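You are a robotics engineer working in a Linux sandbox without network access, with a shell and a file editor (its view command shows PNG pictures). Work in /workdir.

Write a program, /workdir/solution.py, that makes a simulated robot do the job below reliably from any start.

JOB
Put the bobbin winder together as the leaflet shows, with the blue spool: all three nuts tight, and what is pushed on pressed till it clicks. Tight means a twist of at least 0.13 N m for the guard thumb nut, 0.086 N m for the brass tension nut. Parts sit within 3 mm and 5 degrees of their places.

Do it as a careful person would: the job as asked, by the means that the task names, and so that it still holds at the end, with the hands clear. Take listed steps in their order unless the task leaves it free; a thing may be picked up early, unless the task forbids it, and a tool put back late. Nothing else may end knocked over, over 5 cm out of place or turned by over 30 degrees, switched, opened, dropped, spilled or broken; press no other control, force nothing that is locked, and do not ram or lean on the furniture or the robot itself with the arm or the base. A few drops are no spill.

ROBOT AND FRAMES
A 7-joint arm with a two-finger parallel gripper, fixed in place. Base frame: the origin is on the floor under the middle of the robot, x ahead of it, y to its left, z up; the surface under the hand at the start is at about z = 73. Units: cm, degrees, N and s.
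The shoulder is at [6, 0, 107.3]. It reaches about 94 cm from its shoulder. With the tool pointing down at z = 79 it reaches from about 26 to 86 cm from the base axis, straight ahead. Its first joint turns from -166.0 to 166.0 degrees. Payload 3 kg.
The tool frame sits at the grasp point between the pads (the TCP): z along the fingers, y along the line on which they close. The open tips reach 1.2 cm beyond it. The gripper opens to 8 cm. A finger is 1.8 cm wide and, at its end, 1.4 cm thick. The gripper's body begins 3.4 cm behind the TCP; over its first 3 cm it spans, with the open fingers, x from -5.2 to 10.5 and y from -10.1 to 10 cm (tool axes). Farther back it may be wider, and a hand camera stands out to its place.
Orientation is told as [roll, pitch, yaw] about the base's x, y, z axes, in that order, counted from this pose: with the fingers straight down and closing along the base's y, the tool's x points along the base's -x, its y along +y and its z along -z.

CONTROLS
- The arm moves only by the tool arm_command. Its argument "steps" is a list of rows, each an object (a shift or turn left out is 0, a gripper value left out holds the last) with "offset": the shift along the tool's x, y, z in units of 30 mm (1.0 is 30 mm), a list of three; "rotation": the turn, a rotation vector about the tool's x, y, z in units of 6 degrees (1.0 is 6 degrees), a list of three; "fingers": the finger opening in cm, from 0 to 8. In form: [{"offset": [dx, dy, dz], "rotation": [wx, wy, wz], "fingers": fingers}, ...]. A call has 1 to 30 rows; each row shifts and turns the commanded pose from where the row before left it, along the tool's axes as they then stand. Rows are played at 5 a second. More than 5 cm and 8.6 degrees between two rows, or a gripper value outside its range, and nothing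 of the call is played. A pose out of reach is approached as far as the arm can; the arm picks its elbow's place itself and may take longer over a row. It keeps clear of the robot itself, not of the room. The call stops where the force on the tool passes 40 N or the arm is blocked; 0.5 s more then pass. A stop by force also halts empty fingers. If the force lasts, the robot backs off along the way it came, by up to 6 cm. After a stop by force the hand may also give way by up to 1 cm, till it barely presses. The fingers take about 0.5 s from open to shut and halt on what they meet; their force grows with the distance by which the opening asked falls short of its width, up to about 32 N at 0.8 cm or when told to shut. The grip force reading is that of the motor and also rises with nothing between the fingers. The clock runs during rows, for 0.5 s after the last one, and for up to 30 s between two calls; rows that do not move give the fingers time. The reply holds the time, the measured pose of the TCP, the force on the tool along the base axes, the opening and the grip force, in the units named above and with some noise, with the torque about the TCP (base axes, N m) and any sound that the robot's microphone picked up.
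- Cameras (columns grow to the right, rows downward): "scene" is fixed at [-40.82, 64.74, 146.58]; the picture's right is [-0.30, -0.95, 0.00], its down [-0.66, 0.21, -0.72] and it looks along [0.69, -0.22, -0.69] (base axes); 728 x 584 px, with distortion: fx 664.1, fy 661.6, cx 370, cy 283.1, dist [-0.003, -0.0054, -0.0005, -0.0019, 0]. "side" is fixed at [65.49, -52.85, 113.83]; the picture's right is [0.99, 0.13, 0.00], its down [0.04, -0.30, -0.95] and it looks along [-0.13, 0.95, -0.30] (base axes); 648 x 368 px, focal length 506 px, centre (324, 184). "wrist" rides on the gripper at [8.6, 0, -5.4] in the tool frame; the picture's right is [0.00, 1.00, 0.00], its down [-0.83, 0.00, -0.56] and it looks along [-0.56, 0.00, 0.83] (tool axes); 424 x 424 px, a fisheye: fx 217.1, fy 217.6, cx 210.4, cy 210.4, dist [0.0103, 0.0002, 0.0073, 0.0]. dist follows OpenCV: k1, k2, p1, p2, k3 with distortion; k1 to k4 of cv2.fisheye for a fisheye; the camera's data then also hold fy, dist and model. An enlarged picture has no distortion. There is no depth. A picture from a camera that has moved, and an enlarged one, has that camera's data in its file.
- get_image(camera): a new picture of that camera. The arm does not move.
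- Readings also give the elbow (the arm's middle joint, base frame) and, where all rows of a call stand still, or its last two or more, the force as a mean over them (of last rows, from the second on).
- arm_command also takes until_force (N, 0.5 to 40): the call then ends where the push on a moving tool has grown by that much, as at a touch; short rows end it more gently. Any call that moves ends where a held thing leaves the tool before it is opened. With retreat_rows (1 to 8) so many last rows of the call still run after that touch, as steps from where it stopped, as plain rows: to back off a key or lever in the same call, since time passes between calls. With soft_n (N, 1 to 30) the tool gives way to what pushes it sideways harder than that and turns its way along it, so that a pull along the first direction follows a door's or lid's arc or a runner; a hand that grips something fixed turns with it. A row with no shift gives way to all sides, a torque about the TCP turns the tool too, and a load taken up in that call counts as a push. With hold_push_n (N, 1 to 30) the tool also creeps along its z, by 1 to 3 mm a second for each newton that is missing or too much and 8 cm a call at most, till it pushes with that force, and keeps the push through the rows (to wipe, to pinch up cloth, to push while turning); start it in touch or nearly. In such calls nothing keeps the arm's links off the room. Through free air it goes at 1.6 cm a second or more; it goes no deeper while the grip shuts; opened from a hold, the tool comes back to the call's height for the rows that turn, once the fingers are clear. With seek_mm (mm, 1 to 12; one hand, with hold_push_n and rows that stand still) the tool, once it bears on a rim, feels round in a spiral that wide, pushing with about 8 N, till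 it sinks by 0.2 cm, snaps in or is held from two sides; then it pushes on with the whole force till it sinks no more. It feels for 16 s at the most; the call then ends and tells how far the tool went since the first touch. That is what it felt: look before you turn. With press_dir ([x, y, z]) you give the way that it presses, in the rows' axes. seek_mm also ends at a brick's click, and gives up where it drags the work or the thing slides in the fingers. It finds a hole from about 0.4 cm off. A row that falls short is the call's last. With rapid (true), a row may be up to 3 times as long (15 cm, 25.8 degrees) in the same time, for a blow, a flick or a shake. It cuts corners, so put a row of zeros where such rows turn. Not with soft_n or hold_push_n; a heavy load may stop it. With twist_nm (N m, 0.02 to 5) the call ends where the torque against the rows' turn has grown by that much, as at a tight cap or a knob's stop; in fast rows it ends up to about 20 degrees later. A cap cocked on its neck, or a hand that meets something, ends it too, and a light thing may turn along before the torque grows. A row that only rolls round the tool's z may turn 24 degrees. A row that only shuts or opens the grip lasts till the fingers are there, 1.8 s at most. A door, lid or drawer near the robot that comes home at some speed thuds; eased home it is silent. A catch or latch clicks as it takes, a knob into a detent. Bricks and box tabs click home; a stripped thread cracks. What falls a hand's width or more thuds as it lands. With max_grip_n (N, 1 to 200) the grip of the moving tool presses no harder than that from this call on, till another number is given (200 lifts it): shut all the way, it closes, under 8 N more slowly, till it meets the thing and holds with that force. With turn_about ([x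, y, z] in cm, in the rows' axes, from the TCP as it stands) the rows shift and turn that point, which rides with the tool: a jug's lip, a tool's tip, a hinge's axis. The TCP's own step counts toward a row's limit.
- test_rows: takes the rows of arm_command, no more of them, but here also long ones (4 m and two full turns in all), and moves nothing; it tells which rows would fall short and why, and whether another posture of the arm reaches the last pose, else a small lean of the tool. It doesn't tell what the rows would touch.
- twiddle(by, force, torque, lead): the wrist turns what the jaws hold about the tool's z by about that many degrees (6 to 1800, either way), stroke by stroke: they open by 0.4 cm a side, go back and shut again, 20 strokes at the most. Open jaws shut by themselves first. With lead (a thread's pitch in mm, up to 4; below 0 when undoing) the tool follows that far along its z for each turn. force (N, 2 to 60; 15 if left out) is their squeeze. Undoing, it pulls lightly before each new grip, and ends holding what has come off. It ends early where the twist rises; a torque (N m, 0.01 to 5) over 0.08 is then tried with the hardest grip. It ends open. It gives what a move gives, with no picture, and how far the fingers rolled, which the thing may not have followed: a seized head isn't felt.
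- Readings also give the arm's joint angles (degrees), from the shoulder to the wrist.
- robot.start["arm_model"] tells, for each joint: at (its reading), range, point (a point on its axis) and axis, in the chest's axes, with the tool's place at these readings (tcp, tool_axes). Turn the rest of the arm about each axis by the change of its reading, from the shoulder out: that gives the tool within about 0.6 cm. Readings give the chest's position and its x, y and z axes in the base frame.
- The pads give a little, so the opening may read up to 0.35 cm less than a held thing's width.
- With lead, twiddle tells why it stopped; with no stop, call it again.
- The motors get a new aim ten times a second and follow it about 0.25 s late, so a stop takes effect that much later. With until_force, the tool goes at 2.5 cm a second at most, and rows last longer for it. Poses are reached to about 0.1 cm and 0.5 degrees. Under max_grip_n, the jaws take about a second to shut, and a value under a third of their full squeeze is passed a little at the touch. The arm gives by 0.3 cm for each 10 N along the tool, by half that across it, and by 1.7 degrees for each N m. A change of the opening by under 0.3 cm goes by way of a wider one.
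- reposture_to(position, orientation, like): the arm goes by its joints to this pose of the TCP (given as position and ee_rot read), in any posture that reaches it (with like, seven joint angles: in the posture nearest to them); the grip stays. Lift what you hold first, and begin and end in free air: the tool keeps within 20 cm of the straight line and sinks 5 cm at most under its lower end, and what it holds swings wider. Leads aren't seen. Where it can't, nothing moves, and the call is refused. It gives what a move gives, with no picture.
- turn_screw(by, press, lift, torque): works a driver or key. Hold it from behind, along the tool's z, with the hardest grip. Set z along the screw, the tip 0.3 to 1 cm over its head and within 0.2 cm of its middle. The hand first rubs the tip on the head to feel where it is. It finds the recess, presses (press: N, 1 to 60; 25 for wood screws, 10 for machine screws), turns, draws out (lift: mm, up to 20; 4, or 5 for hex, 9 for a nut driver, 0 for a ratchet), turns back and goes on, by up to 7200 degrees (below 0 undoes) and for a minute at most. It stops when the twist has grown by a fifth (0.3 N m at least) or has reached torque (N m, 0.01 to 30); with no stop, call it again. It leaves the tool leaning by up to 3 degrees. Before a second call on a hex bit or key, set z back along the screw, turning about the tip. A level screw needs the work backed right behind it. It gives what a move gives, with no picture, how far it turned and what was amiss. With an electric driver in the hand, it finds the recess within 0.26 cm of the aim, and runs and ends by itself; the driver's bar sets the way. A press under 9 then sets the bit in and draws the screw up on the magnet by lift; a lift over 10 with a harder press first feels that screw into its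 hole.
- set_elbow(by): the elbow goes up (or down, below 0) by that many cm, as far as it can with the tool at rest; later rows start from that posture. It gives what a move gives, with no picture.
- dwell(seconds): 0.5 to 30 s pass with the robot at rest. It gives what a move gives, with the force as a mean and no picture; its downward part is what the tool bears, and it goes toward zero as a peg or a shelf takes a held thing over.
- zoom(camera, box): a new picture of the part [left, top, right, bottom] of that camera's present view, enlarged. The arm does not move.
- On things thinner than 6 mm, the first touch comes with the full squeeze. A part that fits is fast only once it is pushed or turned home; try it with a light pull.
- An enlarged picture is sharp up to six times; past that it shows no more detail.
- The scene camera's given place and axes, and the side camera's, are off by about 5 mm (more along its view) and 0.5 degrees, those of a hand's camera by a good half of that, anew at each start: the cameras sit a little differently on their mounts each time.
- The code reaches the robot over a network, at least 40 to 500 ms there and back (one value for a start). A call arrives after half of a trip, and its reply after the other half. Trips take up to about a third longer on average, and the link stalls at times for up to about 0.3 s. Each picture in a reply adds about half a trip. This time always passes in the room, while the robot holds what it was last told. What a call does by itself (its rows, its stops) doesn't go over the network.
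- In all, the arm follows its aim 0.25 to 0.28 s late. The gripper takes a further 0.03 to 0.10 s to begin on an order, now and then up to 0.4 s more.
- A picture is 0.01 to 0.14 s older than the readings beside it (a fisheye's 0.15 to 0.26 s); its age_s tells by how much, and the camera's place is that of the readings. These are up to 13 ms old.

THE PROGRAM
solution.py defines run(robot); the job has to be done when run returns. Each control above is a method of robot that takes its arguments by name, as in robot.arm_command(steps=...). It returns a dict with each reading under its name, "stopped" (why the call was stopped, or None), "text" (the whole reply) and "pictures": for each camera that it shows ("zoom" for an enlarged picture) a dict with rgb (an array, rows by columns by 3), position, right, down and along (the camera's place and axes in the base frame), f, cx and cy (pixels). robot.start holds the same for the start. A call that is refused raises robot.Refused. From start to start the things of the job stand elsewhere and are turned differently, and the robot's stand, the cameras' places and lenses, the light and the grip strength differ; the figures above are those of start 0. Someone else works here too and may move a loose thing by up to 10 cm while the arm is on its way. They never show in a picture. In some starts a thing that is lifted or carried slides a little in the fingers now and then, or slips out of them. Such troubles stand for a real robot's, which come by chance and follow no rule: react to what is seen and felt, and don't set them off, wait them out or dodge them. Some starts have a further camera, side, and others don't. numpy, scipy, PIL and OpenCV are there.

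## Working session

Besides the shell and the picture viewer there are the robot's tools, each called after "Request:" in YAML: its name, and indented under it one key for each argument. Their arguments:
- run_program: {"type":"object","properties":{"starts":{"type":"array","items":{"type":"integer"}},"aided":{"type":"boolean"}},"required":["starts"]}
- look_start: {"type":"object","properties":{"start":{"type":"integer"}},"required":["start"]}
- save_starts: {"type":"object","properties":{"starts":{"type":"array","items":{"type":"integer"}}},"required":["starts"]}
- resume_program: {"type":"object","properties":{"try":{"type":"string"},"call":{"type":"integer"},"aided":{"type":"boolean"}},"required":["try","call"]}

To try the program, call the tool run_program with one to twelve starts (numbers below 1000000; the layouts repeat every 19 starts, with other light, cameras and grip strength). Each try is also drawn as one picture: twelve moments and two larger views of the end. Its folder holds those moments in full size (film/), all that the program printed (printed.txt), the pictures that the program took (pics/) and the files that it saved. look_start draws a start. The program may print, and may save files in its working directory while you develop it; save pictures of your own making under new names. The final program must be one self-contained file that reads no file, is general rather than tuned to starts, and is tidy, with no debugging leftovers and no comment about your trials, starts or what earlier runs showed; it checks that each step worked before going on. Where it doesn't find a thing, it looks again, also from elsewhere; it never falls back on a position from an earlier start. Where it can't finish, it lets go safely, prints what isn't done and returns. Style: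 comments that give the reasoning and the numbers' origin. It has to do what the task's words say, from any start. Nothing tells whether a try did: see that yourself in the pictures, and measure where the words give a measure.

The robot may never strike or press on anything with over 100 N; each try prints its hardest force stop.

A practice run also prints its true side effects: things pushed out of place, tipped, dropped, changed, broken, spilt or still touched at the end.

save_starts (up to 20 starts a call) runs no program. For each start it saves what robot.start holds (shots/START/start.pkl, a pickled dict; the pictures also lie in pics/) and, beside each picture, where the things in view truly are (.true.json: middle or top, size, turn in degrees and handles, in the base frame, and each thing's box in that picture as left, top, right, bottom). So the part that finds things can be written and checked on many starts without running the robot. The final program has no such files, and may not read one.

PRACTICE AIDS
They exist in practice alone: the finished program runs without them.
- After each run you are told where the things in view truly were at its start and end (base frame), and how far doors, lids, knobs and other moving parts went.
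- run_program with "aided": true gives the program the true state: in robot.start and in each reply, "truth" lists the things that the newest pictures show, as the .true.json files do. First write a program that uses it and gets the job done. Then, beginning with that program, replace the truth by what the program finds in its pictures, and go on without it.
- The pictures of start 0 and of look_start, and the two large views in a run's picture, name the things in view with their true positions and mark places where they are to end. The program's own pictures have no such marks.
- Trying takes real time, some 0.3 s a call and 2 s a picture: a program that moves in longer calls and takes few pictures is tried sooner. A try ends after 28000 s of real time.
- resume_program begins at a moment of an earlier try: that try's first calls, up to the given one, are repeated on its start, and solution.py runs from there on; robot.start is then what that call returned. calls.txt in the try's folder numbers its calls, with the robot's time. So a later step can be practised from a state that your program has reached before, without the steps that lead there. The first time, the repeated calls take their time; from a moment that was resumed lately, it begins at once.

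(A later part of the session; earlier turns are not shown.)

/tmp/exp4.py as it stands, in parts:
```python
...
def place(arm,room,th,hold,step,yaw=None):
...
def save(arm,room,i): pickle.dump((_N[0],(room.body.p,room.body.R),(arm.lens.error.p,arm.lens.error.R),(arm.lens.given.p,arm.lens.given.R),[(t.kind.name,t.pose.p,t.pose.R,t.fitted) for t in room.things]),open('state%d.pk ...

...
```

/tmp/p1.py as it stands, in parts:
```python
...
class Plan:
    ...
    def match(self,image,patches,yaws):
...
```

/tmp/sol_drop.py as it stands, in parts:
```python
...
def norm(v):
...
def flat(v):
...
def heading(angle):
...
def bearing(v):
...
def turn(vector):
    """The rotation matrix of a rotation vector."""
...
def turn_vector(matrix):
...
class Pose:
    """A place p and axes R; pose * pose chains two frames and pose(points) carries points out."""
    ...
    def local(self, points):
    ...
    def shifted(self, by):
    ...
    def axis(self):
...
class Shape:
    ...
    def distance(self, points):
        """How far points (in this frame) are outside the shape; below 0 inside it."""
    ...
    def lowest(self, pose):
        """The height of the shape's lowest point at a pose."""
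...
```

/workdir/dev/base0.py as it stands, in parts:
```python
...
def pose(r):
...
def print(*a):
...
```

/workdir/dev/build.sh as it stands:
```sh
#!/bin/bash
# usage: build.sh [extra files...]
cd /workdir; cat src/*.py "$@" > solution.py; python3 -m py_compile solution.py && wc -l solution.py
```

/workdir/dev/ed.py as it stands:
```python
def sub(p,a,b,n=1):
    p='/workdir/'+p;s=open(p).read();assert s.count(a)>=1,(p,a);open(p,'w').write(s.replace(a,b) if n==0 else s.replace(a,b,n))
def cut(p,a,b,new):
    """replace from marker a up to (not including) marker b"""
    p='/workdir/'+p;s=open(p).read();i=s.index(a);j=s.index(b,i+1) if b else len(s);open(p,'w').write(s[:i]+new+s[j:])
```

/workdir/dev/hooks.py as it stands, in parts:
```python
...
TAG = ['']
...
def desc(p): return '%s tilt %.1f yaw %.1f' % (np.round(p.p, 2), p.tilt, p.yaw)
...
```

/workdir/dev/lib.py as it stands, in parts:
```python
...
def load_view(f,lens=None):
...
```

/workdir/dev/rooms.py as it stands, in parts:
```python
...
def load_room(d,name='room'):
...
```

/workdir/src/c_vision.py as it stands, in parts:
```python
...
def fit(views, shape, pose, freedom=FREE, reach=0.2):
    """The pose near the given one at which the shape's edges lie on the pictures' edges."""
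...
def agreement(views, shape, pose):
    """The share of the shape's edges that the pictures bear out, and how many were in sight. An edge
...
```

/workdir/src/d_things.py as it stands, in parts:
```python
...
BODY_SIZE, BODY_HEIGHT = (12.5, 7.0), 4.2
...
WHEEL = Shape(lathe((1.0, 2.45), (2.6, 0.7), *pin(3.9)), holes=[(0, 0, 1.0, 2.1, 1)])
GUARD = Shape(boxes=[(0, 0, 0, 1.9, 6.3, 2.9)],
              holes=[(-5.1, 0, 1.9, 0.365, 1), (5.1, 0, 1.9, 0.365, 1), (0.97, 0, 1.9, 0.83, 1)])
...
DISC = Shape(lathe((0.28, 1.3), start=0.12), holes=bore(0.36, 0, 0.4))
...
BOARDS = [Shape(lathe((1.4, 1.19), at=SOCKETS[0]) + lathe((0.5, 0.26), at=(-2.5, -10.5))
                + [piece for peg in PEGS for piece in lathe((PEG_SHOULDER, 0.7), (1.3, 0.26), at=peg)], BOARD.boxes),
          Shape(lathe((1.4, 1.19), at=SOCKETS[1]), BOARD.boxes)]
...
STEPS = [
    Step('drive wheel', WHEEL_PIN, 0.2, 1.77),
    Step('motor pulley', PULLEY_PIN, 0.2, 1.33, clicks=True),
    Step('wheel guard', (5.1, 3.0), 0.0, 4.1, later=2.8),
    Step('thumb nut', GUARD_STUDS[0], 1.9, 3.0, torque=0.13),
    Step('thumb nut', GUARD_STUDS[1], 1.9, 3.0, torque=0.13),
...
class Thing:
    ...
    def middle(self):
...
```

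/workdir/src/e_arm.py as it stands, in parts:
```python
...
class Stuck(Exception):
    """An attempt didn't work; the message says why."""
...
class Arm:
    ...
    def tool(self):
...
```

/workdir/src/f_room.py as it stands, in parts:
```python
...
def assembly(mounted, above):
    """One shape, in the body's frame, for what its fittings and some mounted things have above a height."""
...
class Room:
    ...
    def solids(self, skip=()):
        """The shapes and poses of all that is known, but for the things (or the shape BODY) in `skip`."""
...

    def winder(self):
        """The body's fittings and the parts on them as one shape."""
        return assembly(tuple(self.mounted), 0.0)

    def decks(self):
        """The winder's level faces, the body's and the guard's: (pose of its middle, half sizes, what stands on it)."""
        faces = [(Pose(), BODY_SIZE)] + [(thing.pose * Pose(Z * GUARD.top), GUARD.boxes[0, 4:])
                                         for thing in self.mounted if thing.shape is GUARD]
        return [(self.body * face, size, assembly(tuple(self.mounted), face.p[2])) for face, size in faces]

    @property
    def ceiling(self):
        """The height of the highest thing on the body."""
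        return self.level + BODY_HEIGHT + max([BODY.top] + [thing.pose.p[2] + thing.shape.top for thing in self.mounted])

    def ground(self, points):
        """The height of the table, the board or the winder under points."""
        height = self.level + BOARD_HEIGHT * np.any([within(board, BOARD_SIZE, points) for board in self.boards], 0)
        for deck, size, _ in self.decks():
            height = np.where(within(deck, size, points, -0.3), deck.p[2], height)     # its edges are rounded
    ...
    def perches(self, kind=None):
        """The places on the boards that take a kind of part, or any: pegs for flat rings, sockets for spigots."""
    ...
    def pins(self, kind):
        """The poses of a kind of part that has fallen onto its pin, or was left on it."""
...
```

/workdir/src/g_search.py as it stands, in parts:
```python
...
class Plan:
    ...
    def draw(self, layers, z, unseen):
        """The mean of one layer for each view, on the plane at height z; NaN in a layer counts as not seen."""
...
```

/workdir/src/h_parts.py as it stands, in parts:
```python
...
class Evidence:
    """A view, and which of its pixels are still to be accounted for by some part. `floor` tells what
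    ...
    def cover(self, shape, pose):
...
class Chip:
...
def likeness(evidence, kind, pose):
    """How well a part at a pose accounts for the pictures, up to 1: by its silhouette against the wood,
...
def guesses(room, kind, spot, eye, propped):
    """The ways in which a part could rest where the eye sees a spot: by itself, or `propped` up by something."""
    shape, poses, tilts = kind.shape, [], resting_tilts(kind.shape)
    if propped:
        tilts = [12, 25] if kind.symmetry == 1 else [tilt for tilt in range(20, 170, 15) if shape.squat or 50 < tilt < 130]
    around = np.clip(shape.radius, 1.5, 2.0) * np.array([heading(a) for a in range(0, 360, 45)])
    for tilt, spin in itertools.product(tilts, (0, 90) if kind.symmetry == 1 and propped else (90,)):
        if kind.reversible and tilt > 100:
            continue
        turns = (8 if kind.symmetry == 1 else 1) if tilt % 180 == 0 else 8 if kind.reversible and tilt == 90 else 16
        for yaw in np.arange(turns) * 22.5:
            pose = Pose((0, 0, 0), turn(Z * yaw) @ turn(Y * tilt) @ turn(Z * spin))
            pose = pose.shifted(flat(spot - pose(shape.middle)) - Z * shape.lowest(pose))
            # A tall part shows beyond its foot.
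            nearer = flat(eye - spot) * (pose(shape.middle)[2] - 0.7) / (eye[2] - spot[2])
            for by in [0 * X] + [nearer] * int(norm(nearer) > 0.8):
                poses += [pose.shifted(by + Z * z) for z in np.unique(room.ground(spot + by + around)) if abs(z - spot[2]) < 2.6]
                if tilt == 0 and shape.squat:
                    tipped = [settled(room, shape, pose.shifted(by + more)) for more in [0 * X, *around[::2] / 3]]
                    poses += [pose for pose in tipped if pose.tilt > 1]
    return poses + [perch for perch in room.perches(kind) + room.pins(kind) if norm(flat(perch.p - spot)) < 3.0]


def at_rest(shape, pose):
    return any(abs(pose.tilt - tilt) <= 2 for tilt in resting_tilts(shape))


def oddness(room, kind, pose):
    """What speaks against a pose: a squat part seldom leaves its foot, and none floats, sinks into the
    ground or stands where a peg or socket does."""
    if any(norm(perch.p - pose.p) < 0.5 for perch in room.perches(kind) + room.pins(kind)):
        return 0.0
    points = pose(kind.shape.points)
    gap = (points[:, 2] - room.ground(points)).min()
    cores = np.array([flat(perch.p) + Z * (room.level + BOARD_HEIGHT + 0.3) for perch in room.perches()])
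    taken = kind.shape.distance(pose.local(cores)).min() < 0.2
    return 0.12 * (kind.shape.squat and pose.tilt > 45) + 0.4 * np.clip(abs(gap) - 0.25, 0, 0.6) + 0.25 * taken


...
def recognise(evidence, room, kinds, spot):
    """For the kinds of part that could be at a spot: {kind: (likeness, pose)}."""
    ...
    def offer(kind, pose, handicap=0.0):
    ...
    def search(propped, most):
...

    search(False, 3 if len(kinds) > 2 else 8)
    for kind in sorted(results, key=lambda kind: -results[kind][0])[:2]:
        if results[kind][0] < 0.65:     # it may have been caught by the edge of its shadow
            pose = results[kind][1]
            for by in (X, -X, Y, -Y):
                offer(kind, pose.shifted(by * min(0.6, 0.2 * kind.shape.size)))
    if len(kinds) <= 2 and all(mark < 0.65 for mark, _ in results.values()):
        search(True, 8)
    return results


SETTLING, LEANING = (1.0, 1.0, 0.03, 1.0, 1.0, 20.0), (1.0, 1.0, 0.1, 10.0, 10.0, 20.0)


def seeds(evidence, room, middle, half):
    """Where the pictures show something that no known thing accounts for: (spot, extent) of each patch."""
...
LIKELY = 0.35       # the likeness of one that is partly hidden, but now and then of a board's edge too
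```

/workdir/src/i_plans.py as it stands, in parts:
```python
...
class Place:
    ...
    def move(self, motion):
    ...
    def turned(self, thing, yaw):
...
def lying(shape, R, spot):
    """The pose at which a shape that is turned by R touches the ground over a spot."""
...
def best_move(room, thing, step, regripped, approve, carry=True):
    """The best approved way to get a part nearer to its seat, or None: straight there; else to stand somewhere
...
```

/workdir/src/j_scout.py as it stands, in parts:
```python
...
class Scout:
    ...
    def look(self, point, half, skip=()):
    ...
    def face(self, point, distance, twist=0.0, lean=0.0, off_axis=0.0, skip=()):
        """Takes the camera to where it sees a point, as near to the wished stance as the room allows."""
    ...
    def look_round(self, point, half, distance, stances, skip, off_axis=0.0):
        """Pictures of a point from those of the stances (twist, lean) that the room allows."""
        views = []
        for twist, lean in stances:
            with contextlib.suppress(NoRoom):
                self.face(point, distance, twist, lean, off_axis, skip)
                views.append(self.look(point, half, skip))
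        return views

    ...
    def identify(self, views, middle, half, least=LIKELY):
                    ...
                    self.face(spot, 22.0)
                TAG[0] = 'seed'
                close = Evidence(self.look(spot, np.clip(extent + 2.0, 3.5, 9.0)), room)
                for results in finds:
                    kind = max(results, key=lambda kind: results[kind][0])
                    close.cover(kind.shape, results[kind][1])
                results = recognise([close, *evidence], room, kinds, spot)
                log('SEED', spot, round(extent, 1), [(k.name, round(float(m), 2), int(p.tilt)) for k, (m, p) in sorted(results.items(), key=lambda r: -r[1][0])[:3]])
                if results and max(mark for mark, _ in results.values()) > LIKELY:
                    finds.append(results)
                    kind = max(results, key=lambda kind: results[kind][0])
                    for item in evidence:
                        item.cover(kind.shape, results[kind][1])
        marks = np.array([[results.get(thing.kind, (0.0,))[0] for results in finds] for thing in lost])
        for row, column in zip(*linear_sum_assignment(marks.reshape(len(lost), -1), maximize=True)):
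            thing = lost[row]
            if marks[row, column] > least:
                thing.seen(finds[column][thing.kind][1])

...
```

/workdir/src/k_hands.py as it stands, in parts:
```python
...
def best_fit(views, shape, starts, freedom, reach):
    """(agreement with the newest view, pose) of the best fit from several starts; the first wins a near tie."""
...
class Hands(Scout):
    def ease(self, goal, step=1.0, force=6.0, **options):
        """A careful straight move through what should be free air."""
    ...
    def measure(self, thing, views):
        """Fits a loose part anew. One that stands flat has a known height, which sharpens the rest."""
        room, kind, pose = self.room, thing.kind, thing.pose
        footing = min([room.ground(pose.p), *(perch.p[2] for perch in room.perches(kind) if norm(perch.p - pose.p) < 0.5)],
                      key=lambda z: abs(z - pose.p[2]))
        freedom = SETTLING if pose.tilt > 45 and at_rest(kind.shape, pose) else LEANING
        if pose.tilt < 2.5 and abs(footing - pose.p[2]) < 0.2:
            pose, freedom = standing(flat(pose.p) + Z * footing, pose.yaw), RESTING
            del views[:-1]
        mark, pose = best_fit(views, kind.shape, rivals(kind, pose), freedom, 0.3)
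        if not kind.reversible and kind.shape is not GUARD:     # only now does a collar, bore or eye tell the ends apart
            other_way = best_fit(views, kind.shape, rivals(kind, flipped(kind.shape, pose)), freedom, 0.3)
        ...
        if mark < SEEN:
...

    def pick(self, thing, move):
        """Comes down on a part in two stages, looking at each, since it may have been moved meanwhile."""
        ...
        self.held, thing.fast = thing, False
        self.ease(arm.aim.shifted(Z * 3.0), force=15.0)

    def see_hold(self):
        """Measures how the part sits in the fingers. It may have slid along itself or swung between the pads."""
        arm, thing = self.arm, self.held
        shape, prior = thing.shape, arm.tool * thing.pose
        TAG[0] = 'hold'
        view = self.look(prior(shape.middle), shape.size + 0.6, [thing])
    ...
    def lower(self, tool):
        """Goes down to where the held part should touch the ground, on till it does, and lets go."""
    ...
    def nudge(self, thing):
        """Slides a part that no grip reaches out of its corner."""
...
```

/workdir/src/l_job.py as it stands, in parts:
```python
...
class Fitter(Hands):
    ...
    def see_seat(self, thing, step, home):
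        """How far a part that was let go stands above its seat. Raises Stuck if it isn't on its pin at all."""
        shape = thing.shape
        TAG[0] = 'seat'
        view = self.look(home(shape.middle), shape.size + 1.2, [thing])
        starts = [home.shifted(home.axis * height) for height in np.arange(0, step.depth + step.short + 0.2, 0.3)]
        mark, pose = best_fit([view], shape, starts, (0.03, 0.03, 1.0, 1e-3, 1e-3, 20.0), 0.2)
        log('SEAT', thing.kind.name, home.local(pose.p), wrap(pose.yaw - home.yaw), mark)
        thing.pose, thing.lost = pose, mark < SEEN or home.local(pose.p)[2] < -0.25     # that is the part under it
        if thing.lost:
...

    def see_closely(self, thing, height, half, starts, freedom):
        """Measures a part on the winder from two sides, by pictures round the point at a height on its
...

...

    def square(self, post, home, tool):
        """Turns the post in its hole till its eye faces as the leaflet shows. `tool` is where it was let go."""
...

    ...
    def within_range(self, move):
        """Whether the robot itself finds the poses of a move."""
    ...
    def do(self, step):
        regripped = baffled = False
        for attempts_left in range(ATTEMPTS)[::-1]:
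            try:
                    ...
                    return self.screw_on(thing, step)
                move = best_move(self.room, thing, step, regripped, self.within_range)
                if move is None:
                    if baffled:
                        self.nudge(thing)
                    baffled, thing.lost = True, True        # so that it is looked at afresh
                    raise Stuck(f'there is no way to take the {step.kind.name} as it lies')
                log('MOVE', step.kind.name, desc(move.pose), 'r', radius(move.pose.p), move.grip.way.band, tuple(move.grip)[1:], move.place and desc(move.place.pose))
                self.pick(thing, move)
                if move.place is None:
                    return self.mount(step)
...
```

```bash
cd /workdir; cat > /tmp/e2.py <<'E'
exec(open('/workdir/dev/ed.py').read())
p='src/f_room.py'
cut(p,'''    def decks(self):''','''    @property
    def ceiling''','''    def decks(self):
        """The winder's level faces, the body's and the wheel's or the guard's over it:
        (pose of its middle, half sizes, what stands on it)."""
        tops = {WHEEL: (1.0, (2.1, 2.1)), GUARD: (GUARD.top, GUARD.boxes[0, 4:])}
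        faces = [(Pose(), BODY_SIZE)] + [(thing.pose * Pose(Z * tops[thing.shape][0]), tops[thing.shape][1])
                                         for thing in self.mounted if thing.shape in tops][-1:]
        return [(self.body * face, size, assembly(tuple(self.mounted), face.p[2])) for face, size in faces]

''')
sub(p,'''    def winder(self):''','''    def twins(self, thing):
        """The mounted things of the same kind as a loose one."""
        return [other for other in self.mounted if other.kind is thing.kind]

    def winder(self):''')
p='src/h_parts.py'
sub(p,'''    taken = kind.shape.distance(pose.local(cores)).min() < 0.2
''','''    taken = (kind.shape.distance(pose.local(cores)).min() < 0.2
             or any(shape.distance(board.local(points)).min() < -0.45 for shape, board in zip(BOARDS, room.boards)))
''')
sub(p,'+ 0.25 * taken','+ 0.3 * taken')
p='src/j_scout.py'
cut(p,'''                with contextlib.suppress(NoRoom):
                    self.face(spot, 22.0)''','''                if results and max''','''                close = []
                for twist in (0, 120):      # polished steel may mirror the wood, so a doubtful patch is seen from two sides
                    with contextlib.suppress(NoRoom):
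                        self.face(spot, 22.0, twist)
                    TAG[0] = 'seed'
                    close.append(Evidence(self.look(spot, np.clip(extent + 2.0, 3.5, 9.0)), room))
                    for find in finds:
                        close[-1].cover(*likeliest(find)[1:])
                    results = recognise([*close, *evidence], room, kinds, spot)
                    log('SEED', spot, round(extent, 1), [(k.name, round(float(m), 2), int(p.tilt)) for k, (m, p) in sorted(results.items(), key=lambda r: -r[1][0])[:3]])
                    if not 0.25 < likeliest(results)[0] < 0.55:
                        break
''')
sub(p,'''                if results and max(mark for mark, _ in results.values()) > LIKELY:
                    finds.append(results)
                    kind = max(results, key=lambda kind: results[kind][0])
                    for item in evidence:
                        item.cover(kind.shape, results[kind][1])
''','''                if likeliest(results)[0] > LIKELY:
                    finds.append(results)
                    for item in evidence:
                        item.cover(*likeliest(results)[1:])
''')
sub('src/h_parts.py','''SETTLING, LEANING =''','''def likeliest(results):
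    """The likeness, shape and pose of the best that `recognise` found."""
    return max(((mark, kind.shape, pose) for kind, (mark, pose) in results.items()), key=lambda r: r[0], default=(0.0,))


SETTLING, LEANING =''')
p='src/k_hands.py'
sub(p,'''        room, kind, pose = self.room, thing.kind, thing.pose
        footing''','''        room, kind, pose = self.room, thing.kind, thing.pose
        if agreement(views[-1:], kind.shape, pose)[1] < 15:     # a neighbour hides it from here
            del views[-1]
            return
        footing''')
sub(p,'''        self.ease(arm.aim.shifted(Z * 3.0), force=15.0)

    def see_hold''','''        self.ease(arm.aim.shifted(Z * 3.0), force=15.0)
        if norm(arm.reading['ft_force']) > 3.2:     # no part weighs more than the readings' scatter of 0.6 N
            self.lower(before)
            thing.lost = True
            raise Stuck(f'more than the {thing.kind.name} came up')

    def see_hold''')
p='src/l_job.py'
sub(p,'''        shape = thing.shape
        TAG[0] = 'seat'
        view = self.look(home(shape.middle), shape.size + 1.2, [thing])
        starts = [home.shifted(home.axis * height) for height in np.arange(0, step.depth + step.short + 0.2, 0.3)]
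''','''        shape, twins = thing.shape, self.room.twins(thing)
        TAG[0] = 'seat'
        view = self.look(home(shape.middle), shape.size + 1.2, [thing, *twins])
        starts = [home.shifted(home.axis * height) for height in np.arange(0, step.depth + step.short + 0.2, 0.3)]
        starts += [self.room.body * twin.pose for twin in twins if shape is DISC]
''')
sub(p,'''# that is the part under it''','''# that is the disc under it''')
cut(p,'''    def see_closely''','''    def square''','''    def see_closely(self, thing, height, half, starts, freedom, reach=0.2):
        """Measures a part on the winder from two sides, by pictures round the point at a height on its
        axis. Returns their agreement."""
        point, views, skip = thing.pose(Z * height), [], [thing, *self.room.twins(thing)]
        for twist in (0, 90):
            self.face(point, 18.0, twist, skip=skip)
            TAG[0] = 'close'
            views.append(self.look(point, half, skip))
        thing.pose = best_fit(views, thing.shape, starts, freedom, reach)[1]
        log('NOTE close', thing.kind.name, desc(thing.pose), [round(agreement([v], thing.shape, thing.pose)[0], 2) for v in views])
        return np.mean([agreement([view], thing.shape, thing.pose)[0] for view in views])

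    def seek_on_pin(self, thing, step):
        """A part that is lost near its pin may have fallen onto it, where the search takes it for a fitting."""
        last, home, length, shape = thing.pose, self.room.body * step.seat, step.depth + step.short, thing.shape
        starts = [home.shifted(Z * height) for height in np.arange(0, length, 0.3)]
        starts += [starts[-1].turned(tilt * heading(a)) for tilt in (10, 20) for a in range(0, 360, 45)]     # cocked on the tip
        starts += [self.room.body * twin.pose for twin in self.room.twins(thing) if shape is DISC]
        thing.pose = home
        with contextlib.suppress(NoRoom):
            mark = self.see_closely(thing, shape.middle[2] + length / 2, shape.size + length / 2 + 0.5, starts,
                                    (0.1, 0.1, 1.0, 10.0, 10.0, 20.0), min(0.17 * shape.size, 0.6))
            thing.lost = mark < 0.53 or thing.pose.p[2] < home.p[2] - 0.25      # the bare fittings give up to 0.46
        if thing.lost:
            thing.pose = last

''')
sub(p,'''        regripped = baffled = False
        for attempts''','''        def approve(move):      # what has failed twice would fail again
            alike = sum(norm(move.tool.p - tool.p) < 1.0 and norm(turn_vector(move.tool.R @ tool.R.T)) < 30 for tool in tried)
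            return alike < 2 and self.within_range(move)

        regripped, baffled, tried = False, False, []
        for attempts''')
sub(p,'''regripped, self.within_range)
                if move is None:
                    if baffled:
                        self.nudge(thing)
                    baffled, thing.lost = True, True        # so that it is looked at afresh
''','''regripped, approve)
                if move is None:
                    if baffled:
                        self.nudge(thing)
                    baffled, tried, thing.lost = True, [], True     # so that it is looked at afresh
''')
sub(p,'''                self.pick(thing, move)
''','''                tried.append(move.tool)
                self.pick(thing, move)
''')
E
python3 /tmp/e2.py; dev/build.sh dev/hooks.py; cat > /tmp/t2.py <<'E'
exec(open('/workdir/dev/rooms.py').read())
import time
def log(*a): pass
def V(run,*ns): return [load_view('/workdir/runs/%s/v/%04d.pkl'%(run,n)) for n in ns]
def pin(run,k,ns):
    room=load_room(run,'room%d'%k);step=STEPS[k]
    th=min([t for t in room.loose if t.kind is step.kind],key=lambda t:0);shape=th.shape
    views=V(run,*ns)
    for v in views: v.blockers=room.solids([th,*room.twins(th)])
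    home=room.body*step.seat;length=step.depth+step.short
    starts=[home.shifted(Z*h) for h in np.arange(0,length,0.3)]
    starts += [starts[-1].turned(tilt * heading(a)) for tilt in (10, 20) for a in range(0, 360, 45)]
    starts += [room.body * twin.pose for twin in room.twins(th) if shape is DISC]
    if len(ns)==1: m,p=best_fit(views,shape,starts,(0.03, 0.03, 1.0, 1e-3, 1e-3, 20.0),0.2)
    else: m,p=best_fit(views,shape,starts,(0.1,0.1,1,10,10,20),min(0.17*shape.size,0.6))
    print(run,step.kind.name,ns,home.local(p.p),round(p.tilt),[round(agreement([v],th.shape,p)[0],2) for v in views])
pin('025_start108',14,(4896,4898));pin('025_start112',9,(597,599));pin('025_start112',9,(623,625));pin('025_start112',9,(672,))
import re,glob
for d in sorted(glob.glob('/workdir/runs/02[45]_*')):
    run=os.path.basename(d);k=None;L=open(d+'/log.txt').read().split('\n');cl=[]
    for l in L:
        if l.startswith('STEP'): k=int(l.split()[1])
        m=re.match(r'   #(\d+) look (\w+)',l)
        if m and m[2]=='seat' and k==9 and run!='025_start112' and run.startswith('024'): pin(run,k,(int(m[1]),))
        if m and m[2]=='close': cl.append(int(m[1]))
        if l.startswith('NOTE close'):
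            if not('guide post' in l or 'spool pin' in l) and run not in('025_start113','025_start108','025_start111'): pin(run,k,tuple(cl[-2:])); print('      was',l[11:])
E
python3 /tmp/t2.py
```

```text
2655 solution.py
025_start108 blue spool (4896, 4898) [-0.081  0.055  5.82 ] 13 [0.76, 0.71]
025_start112 tension disc (597, 599) [ 0.076  0.041 -0.336] 2 [0.69, 0.74]
025_start112 tension disc (623, 625) [ 0.089 -0.041  0.249] 3 [0.31, 0.24]
025_start112 tension disc (672,) [ 0.017  0.043 -0.366] 0 [0.9]
024_start100 tension disc (512,) [ 0.006 -0.043 -0.03 ] 0 [0.88]
024_start101 tension disc (477,) [ 0.015  0.065 -0.024] 0 [0.9]
024_start102 tension disc (557,) [-0.039  0.003  0.012] 0 [0.89]
024_start103 tension disc (512,) [-0.052 -0.006 -0.004] 0 [0.94]
024_start104 tension disc (506,) [-0.005  0.036 -0.028] 0 [0.92]
024_start105 tension disc (521,) [-0.059 -0.037  0.043] 0 [0.9]
024_start106 tension disc (640, 642) [-0.132  0.069 -0.049] 11 [0.36, 0.34]
      was tension disc [66.72 40.85 78.03] tilt 3.0 yaw 121.1 [0.3, 0.31]
024_start106 tension disc (704,) [ 0.068 -0.004  0.008] 0 [0.95]
024_start107 tension disc (519,) [-0.037 -0.007 -0.03 ] 0 [0.91]
025_start109 motor pulley (137, 139) [-0.034 -0.053 -0.073] 3 [0.25, 0.22]
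      was motor pulley [62.29 36.63 77.41] tilt 2.4 yaw -40.6 [0.26, 0.24]
025_start110 speed knob (721, 723) [-0.064  0.178  1.222] 28 [0.2, 0.1]
      was speed knob [45.82 48.55 77.35] tilt 2.1 yaw -51.5 [0.11, 0.06]
025_start110 tension disc (848, 850) [ 0.072  0.009 -0.342] 1 [0.75, 0.79]
      was tension disc [37.4  59.09 78.4 ] tilt 4.2 yaw -52.0 [0.4, 0.37]
025_start110 felt pad (1277, 1279) [-0.029  0.053  0.213] 2 [0.28, 0.26]
      was felt pad [41.53 65.56 79.78] tilt 0.3 yaw -51.7 [0.27, 0.23]
025_start112 tension disc (597, 599) [ 0.076  0.041 -0.336] 2 [0.69, 0.74]
      was tension disc [45.   56.5  78.23] tilt 5.9 yaw -39.2 [0.68, 0.43]
025_start112 tension disc (623, 625) [ 0.089 -0.041  0.249] 3 [0.31, 0.24]
      was tension disc [45.07 56.55 78.57] tilt 1.3 yaw -37.4 [0.33, 0.23]
025_start114 drive wheel (114, 116) [-0.056 -0.169  1.391] 16 [0.31, 0.3]
      was drive wheel [52.96 45.44 77.47] tilt 2.5 yaw -31.0 [0.24, 0.26]
025_start114 speed knob (573, 575) [-0.063  0.128  1.218] 29 [0.23, 0.11]
      was speed knob [50.56 38.45 77.44] tilt 1.4 yaw -31.6 [0.13, 0.09]
025_start114 felt pad (940, 942) [-0.027  0.059  0.101] 2 [0.3, 0.25]
      was felt pad [40.66 52.87 79.71] tilt 1.1 yaw -31.6 [0.32, 0.27]
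025_start115 motor pulley (153, 155) [ 0.054  0.116 -0.091] 5 [0.3, 0.23]
      was motor pulley [30.58 49.67 78.27] tilt 14.7 yaw 56.3 [0.36, 0.25]
025_start115 wheel guard (338, 340) [-0.086 -0.101 -0.048] 6 [0.32, 0.45]
      was wheel guard [32.17 51.64 77.14] tilt 4.7 yaw 53.5 [0.32, 0.47]
025_start115 speed knob (598, 600) [0.248 0.072 1.225] 24 [0.16, 0.14]
      was speed knob [39.39 49.47 78.48] tilt 15.5 yaw 62.4 [0.14, 0.11]
025_start115 brass nut (930, 932) [0.103 0.051 0.   ] 5 [0.27, 0.26]
      was brass nut [31.3  38.62 80.19] tilt 3.3 yaw 53.1 [0.27, 0.23]
025_start115 spool cap (1153, 1155) [ 0.001 -0.07  -0.148] 3 [0.25, 0.33]
      was spool cap [24.08 40.75 85.03] tilt 1.2 yaw 53.6 [0.17, 0.15]
```

```bash
cd /workdir; python3 - <<'E'
exec(open('/workdir/dev/ed.py').read())
sub('src/k_hands.py',"if norm(arm.reading['ft_force']) > 3.2:     # no part weighs more than the readings' scatter of 0.6 N","if arm.reading['ft_force'][2] < -2.8:       # no part weighs more than the readings scatter, by 0.6 N")
E
cat dev/droptest.py | head -50; cat > /tmp/t3.py <<'E'
exec(open('/workdir/dev/rooms.py').read())
def log(*a): pass
def V(run,*ns): return [load_view('/workdir/runs/%s/v/%04d.pkl'%(run,n)) for n in ns]
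def t(run,k,far,ns):
    room=load_room(run,'room%d'%k);step=STEPS[k]
    th=min([t for t in room.loose if t.kind is step.kind],key=lambda t:norm(t.middle-room.body.p));th.lost=True
    ev=[Evidence(v,room) for v in V(run,*far)]
    print(run,[(np.round(s,1),round(e,1)) for s,e in seeds(ev,room,ev[0].view.d['point'],25)])
    for v in V(run,*ns):
        r=recognise([Evidence(v,room),*ev],room,[step.kind],v.d['point'])
        print('  ',v.n,[(round(m,2),p.p,round(p.tilt)) for m,p in r.values()])
t('025_start109',1,(147,149,151),(154,156))
t('025_start113',8,(624,626),(628,630))
t('025_start111',8,(556,558),(560,562))
E
python3 /tmp/t3.py
```

```text
exec(open('/workdir/dev/rooms.py').read())
import time,signal
def _h(*a): raise TimeoutError
signal.signal(signal.SIGALRM,_h)
rng=np.random.default_rng(int(sys.argv[1]));N=int(sys.argv[2]);tot=collections.Counter();bad=collections.Counter()
def rest(room,th,pose):
    sh=th.shape
    if len(sh.boxes): t=0
    else: t=toppling(sh)[int(round(pose.tilt))]
    R=turn(Z*bearing(pose.axis))@turn(Y*t) if not len(sh.boxes) else turn(Z*pose.yaw)
    m=pose(sh.middle);return lying(sh,R,flat(m)+Z*room.ground(m))
for n in range(N):
    s=rng.integers(19);k=int(os.environ["K"]) if "K" in os.environ else rng.integers(16);room=load_room('rooms',str(s));t0=time.time()
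    for step in STEPS[:k]:
        th=next((t for t in room.loose if t.kind is step.kind),None);th.pose=room.body*step.seat;room.fix(th,step)
    step=STEPS[k];th=next(t for t in room.loose if t.kind is step.kind);sh=th.shape
    if th.pose is None: continue
    a,b=th.middle,room.body(step.seat.p)
    for _ in range(300):
        p=flat(a+(b-a)*rng.uniform(0,1.05)+rng.normal(0,float(os.environ.get("SD",3)),3));tilt=rng.choice([0] if len(sh.boxes) else [t for t in resting_tilts(sh) if not(sh in SPIGOTS and t%180==0)])
        pose=lying(sh,turn(Z*rng.uniform(0,360))@turn(Y*tilt),p+Z*room.ground(p))
        if np.ptp(room.ground(pose(sh.points)))<.1 and room.clearance(pose(sh.corners)+.05*Z,[th])>0.01 and radius(p)<86: break
    else: print('nosample',step.kind.name);continue
    th.pose=pose;th.lost=False;where='body' if pose.p[2]>room.level+3.9 and sh.lowest(pose)>room.level+3 else 'table';txt='';ok=False
    q=room.body.local(th.middle)
    for n in range(7):
        signal.alarm(60)
        try: plan=best_move(room,th,step,n>0,lambda m:True)
        except TimeoutError: txt+=' TIMEOUT';plan=None
        signal.alarm(0)
        if plan is None and 'nudge' not in txt:
            t1=time.time();nu=next(nudges(room,th),None);txt+=' (nudge %s %.0fs)'%(nu and (room.body.R.T@(nu[1].p-nu[0].p)).round(1),time.time()-t1)
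            if nu: th.pose=rest(room,th,th.pose.shifted(nu[1].p-nu[0].p));continue
        if plan is None: txt+=' NOPLAN r%.0f tilt%.0f'%(radius(th.middle),th.pose.tilt);break
        th.pose,g,tool,place,there=plan
        txt+=' [t%.0f %sL%d%s%s]'%(th.pose.tilt,'R' if g.rough else '',g.lean,(' sk%d'%g.skew if g.skew else '')+(' short' if g.short else ''),' ->t%.0f'%place.pose.tilt if place else '')
        if place is None: ok=True;break
        th.pose=there*gripped(th,g,tool)
        th.pose=standing(place.pose.p,th.pose.yaw) if place.depth else rest(room,th,th.pose)
    tot[where]+=1;bad[where]+=not ok
    if not ok or 'nudge' in txt or len(sys.argv)>3 or time.time()-t0>12: print(s,k,step.kind.name,where,q.round(1),txt,'%.0fs'%(time.time()-t0),flush=True)
print(dict(bad),dict(tot))
025_start109 [(array([57.4, 13.4, 74.1]), np.float64(1.5)), (array([65. , 31.1, 77.8]), np.float64(1.2))]
   154 [(np.float64(0.79), array([65.01 , 32.192, 78.436]), 3)]
   156 [(np.float64(0.21), array([56.346, 12.489, 74.073]), 89)]
025_start113 [(array([19.9, 47.3, 74. ]), np.float64(1.6)), (array([25.3, 53.6, 74. ]), np.float64(0.9))]
   628 [(np.float64(0.39), array([19.83 , 46.979, 74.649]), 0)]
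   630 [(np.float64(0.24), array([25.334, 53.36 , 75.16 ]), 90)]
025_start111 [(array([15.4, 49.8, 74. ]), np.float64(1.6)), (array([12.1, 58.8, 74. ]), np.float64(1.2))]
   560 [(np.float64(0.77), array([15.327, 50.138, 72.995]), 0)]
   562 [(np.float64(0.26), array([11.61 , 59.562, 73.813]), 1)]
```

```bash
cd /workdir; cat > /tmp/t4.py <<'E'
exec(open('/workdir/dev/rooms.py').read())
def log(*a): pass
def V(run,*ns): return [load_view('/workdir/runs/%s/v/%04d.pkl'%(run,n)) for n in ns]
run='025_start113';room=load_room(run,'room8');kind=STEPS[8].kind
th=min([t for t in room.loose if t.kind is kind],key=lambda t:norm(t.middle-room.body.p));th.lost=True
views=V(run,628,624,626);ev=[Evidence(v,room) for v in views]
peg=min(room.perches(kind),key=lambda p:norm(p.p-th.pose.p));print(peg.p)
out=[]
for tilt in (30,45,60,75):
  for a in range(0,360,30):
    for off in (0.3,0.8):
        pose=lying(DISC,turn(Z*a)@turn(Y*tilt),flat(peg.p)+off*heading(a)+Z*(room.level+0.8))
        p=fit(views,DISC,pose,(1,1,1,10,10,20),0.4);out.append((agreement(views[:1],DISC,p)[0],p))
out.sort(key=lambda r:-r[0])
for m,p in out[:4]: print(round(m,2),p(DISC.middle)-peg.p,p.tilt,bearing(p.axis),DISC.lowest(p)-room.level,likeness(ev,kind,p),oddness(room,kind,p),[round(agreement([v],DISC,p)[0],2) for v in views])
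p=out[0][1]
from PIL import Image
Image.fromarray(np.hstack([draw(v,[(DISC,p)],2,(peg.p,3,400)) for v in views])).save('/tmp/a.png')
E
python3 /tmp/t4.py
```

```text
[19.826 46.983 74.634]
0.84 [0.013 0.2   0.509] 34.40362100513699 94.29840449868588 1.3091874900340343 0.6258968710899353 0.0 [0.84, 0.68, 0.71]
0.55 [-0.013  0.112  0.342] 40.846028397770446 85.4560761859539 1.0360504613919943 0.5125939094391088 0.0 [0.55, 0.49, 0.58]
0.54 [-0.064  0.141  0.234] 43.72697267992848 94.00991679649493 0.8776232864185403 0.49290281115597434 0.0 [0.54, 0.58, 0.68]
0.52 [-0.056  0.13   0.22 ] 44.316092155052644 94.95003032680292 0.8552841960943027 0.4768624696015573 0.0 [0.52, 0.6, 0.67]
```

```bash
cd /workdir; python3 - <<'E'
exec(open('/workdir/dev/ed.py').read())
sub('src/h_parts.py','''    return poses + [perch for perch in room.perches(kind) + room.pins(kind) if norm(flat(perch.p - spot)) < 3.0]
''','''    perches = [perch for perch in room.perches(kind) + room.pins(kind) if norm(flat(perch.p - spot)) < 3.0]
    if propped:     # cocked on a peg's tip
        perches = [perch.shifted(Z * 0.3).turned(tilt * heading(a)) for perch in perches for tilt in (18, 33) for a in range(0, 360, 30)]
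    return poses + perches
''')
E
python3 /tmp/t3.py; cat > /tmp/t5.py <<'E'
exec(open('/workdir/dev/rooms.py').read())
def log(*a): pass
run='025_start113';room=load_room(run,'room8');kind=STEPS[8].kind
th=min([t for t in room.loose if t.kind is kind],key=lambda t:norm(t.middle-room.body.p))
peg=min(room.perches(kind),key=lambda p:norm(p.p-th.pose.p))
for a in range(0,360,60):
    th.pose=peg.shifted(Z*.33).turned(34*heading(a))
    m=best_move(room,th,STEPS[8],False,lambda m:True);print(m and (m.grip[1:],m.place.pose.p,m.place.pose.tilt))
E
python3 /tmp/t5.py
```

```text
025_start109 [(array([57.4, 13.4, 74.1]), np.float64(1.5)), (array([65. , 31.1, 77.8]), np.float64(1.2))]
   154 [(np.float64(0.79), array([65.01 , 32.192, 78.436]), 3)]
   156 [(np.float64(0.21), array([56.346, 12.489, 74.073]), 89)]
025_start113 [(array([19.9, 47.3, 74. ]), np.float64(1.6)), (array([25.3, 53.6, 74. ]), np.float64(0.9))]
   628 [(np.float64(0.39), array([19.801, 46.625, 74.77 ]), 23)]
   630 [(np.float64(0.24), array([25.334, 53.36 , 75.16 ]), 90)]
025_start111 [(array([15.4, 49.8, 74. ]), np.float64(1.6)), (array([12.1, 58.8, 74. ]), np.float64(1.2))]
   560 [(np.float64(0.77), array([15.327, 50.138, 72.995]), 0)]
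   562 [(np.float64(0.26), array([11.61 , 59.562, 73.813]), 1)]
((False, np.float64(2.6451680525951815e-05), 0, 0, 0, 0), array([25.832, 59.812, 73.834]), 0.0)
((True, np.float64(-119.99997273293445), -25, 0, 0, 0), array([20.278, 54.172, 74.52 ]), 37.0)
((True, np.float64(120.00000081539669), -7, 0, 0, 0), array([20.038, 54.172, 74.52 ]), 37.0)
((True, np.float64(179.99997354833187), -7, 0, 0, 0), array([20.038, 54.172, 74.52 ]), 37.0)
((False, np.float64(239.99997273292274), 0, 0, 0, 0), array([25.832, 59.812, 73.834]), 0.0)
((False, np.float64(-60.00000081539744), 0, 0, 0, 0), array([25.832, 59.812, 73.834]), 0.0)
```

```bash
cd /workdir; python3 - <<'E'
exec(open('/workdir/dev/ed.py').read())
p='src/h_parts.py'
cut(p,'''    perches = [perch for perch in room.perches(kind) + room.pins(kind) if''','''def at_rest''','''    return poses + [perch for perch in room.perches(kind) + room.pins(kind) if norm(flat(perch.p - spot)) < 3.0]


''')
sub(p,'''        search(True, 8)
''','''        search(True, 8)
        for kind in kinds:      # or it hangs cocked on the tip of its peg
            for perch in [perch for perch in room.perches(kind) if norm(flat(perch.p - spot)) < 2.0]:
                for tilt, direction in itertools.product((18, 33), range(0, 360, 30)):
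                    offer(kind, perch.shifted(Z * 0.33).turned(tilt * heading(direction)), 0.04)
''')
E
python3 /tmp/t3.py; dev/build.sh dev/hooks.py; (timeout 500 python3 dev/plantest.py 0 1 2 3 4 5 6 7 8 9 > /tmp/p1.txt &  timeout 500 python3 dev/plantest.py 10 11 12 13 14 15 16 17 18 > /tmp/p2.txt; wait); cat /tmp/p1.txt /tmp/p2.txt | cut -c1-400
```

```text
025_start109 [(array([57.4, 13.4, 74.1]), np.float64(1.5)), (array([65. , 31.1, 77.8]), np.float64(1.2))]
   154 [(np.float64(0.79), array([65.01 , 32.192, 78.436]), 3)]
   156 [(np.float64(0.21), array([56.346, 12.489, 74.073]), 89)]
025_start113 [(array([19.9, 47.3, 74. ]), np.float64(1.6)), (array([25.3, 53.6, 74. ]), np.float64(0.9))]
   628 [(np.float64(0.59), array([19.851, 47.074, 74.974]), 34)]
   630 [(np.float64(0.24), array([25.334, 53.36 , 75.16 ]), 90)]
025_start111 [(array([15.4, 49.8, 74. ]), np.float64(1.6)), (array([12.1, 58.8, 74. ]), np.float64(1.2))]
   560 [(np.float64(0.77), array([15.327, 50.138, 72.995]), 0)]
   562 [(np.float64(0.26), array([11.61 , 59.562, 73.813]), 1)]
2659 solution.py
0 3s seats r<=67 brass nut [r63 t33 L-35 ->rest t0]; blue spool [r60 t90 L45 ->rest t0]
1 5s seats r<=63 bobbin [r43 t27 L-35 ->rest t0]; blue spool [r61 t90 L45 ->rest t0 TW 32 224]
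2 3s seats r<=54 drive wheel [r70 t11 L7 ->rest t0]; guide post [r67 t90 L-62 ->rest t0]
3 3s seats r<=63 
4 3s seats r<=63 drive wheel [r89 t0 L-45 ->rest t0]; guide post [r72 t90 L-62 ->rest t0]; bobbin [r85 t25 L-53 ->rest t0 TW 223 -34]
5 3s seats r<=64 wheel guard [r56 t0 L0 TW 12 -115]; guide post [r57 t90 L62 narrow ->rest t0 TW 106 195]; spring [r87 t0 L25 ->rest t0]; spool cap [r71 t19 L-45 ->rest t0]
6 2s seats r<=68 wheel guard [r83 t5 L15 sh-5.0 TW 61 -109]; guide post [r70 t90 L62 ->rest t0]
7 4s seats r<=62 guide post [r62 t90 L0 ->rest t90] [r57 t90 L-62 ->rest t0]; spring [r87 t0 L-35 ->rest t0]; blue spool [r78 t90 L45 ->rest t0]
8 3s seats r<=64 wheel guard [r82 t0 L7 sh-2.5]; guide post [r58 t90 L0 ->rest t90] [r59 t90 L62 ->rest t0 TW 131 207]
9 2s seats r<=72 guide post [r85 t90 L-62 ->rest t0]
10 3s seats r<=60 guide post [r61 t90 L62 ->rest t0 TW 43 203]; spool cap [r53 t28 L-25 ->rest t0]
11 5s seats r<=75 wheel guard [r87 t0 L-35 sh-5.0 sk-15 ->rest t0]; guide post [r86 t90 L25 sk60 short ->rest t90 TW -9 -106] [r71 t90 L-53 ->rest t0]; bobbin [r88 t0 L-35 ->rest t0]; spool cap [r81 t23 L35 ->rest t0]
12 2s seats r<=57 guide post [r62 t90 L62 ->rest t0 TW 44 204]
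13 2s seats r<=64 guide post [r50 t90 L62 ->rest t0]
14 3s seats r<=70 thumb nut [r85 t41 L25 ->rest t28 TW 55 -116] [r66 t28 L-25 ->rest t0]
15 3s seats r<=75 wheel guard [r77 t6 L7 TW 3 -110]; speed knob [r62 t25 L-25 ->rest t0]; bobbin [r73 t27 L25 ->rest t0]; brass nut [r85 t0 L25 narrow ->rest t0]
16 2s seats r<=60 wheel guard [r59 t0 L0 TW -5 -107]; guide post [r45 t90 L62 ->rest t0 TW 0 195]
17 2s seats r<=77 guide post [r74 t90 L-62 ->rest t0]
18 3s seats r<=64 thumb nut [r66 t21 L15 ->rest t0]; guide post [r56 t90 L62 ->rest t0]
```

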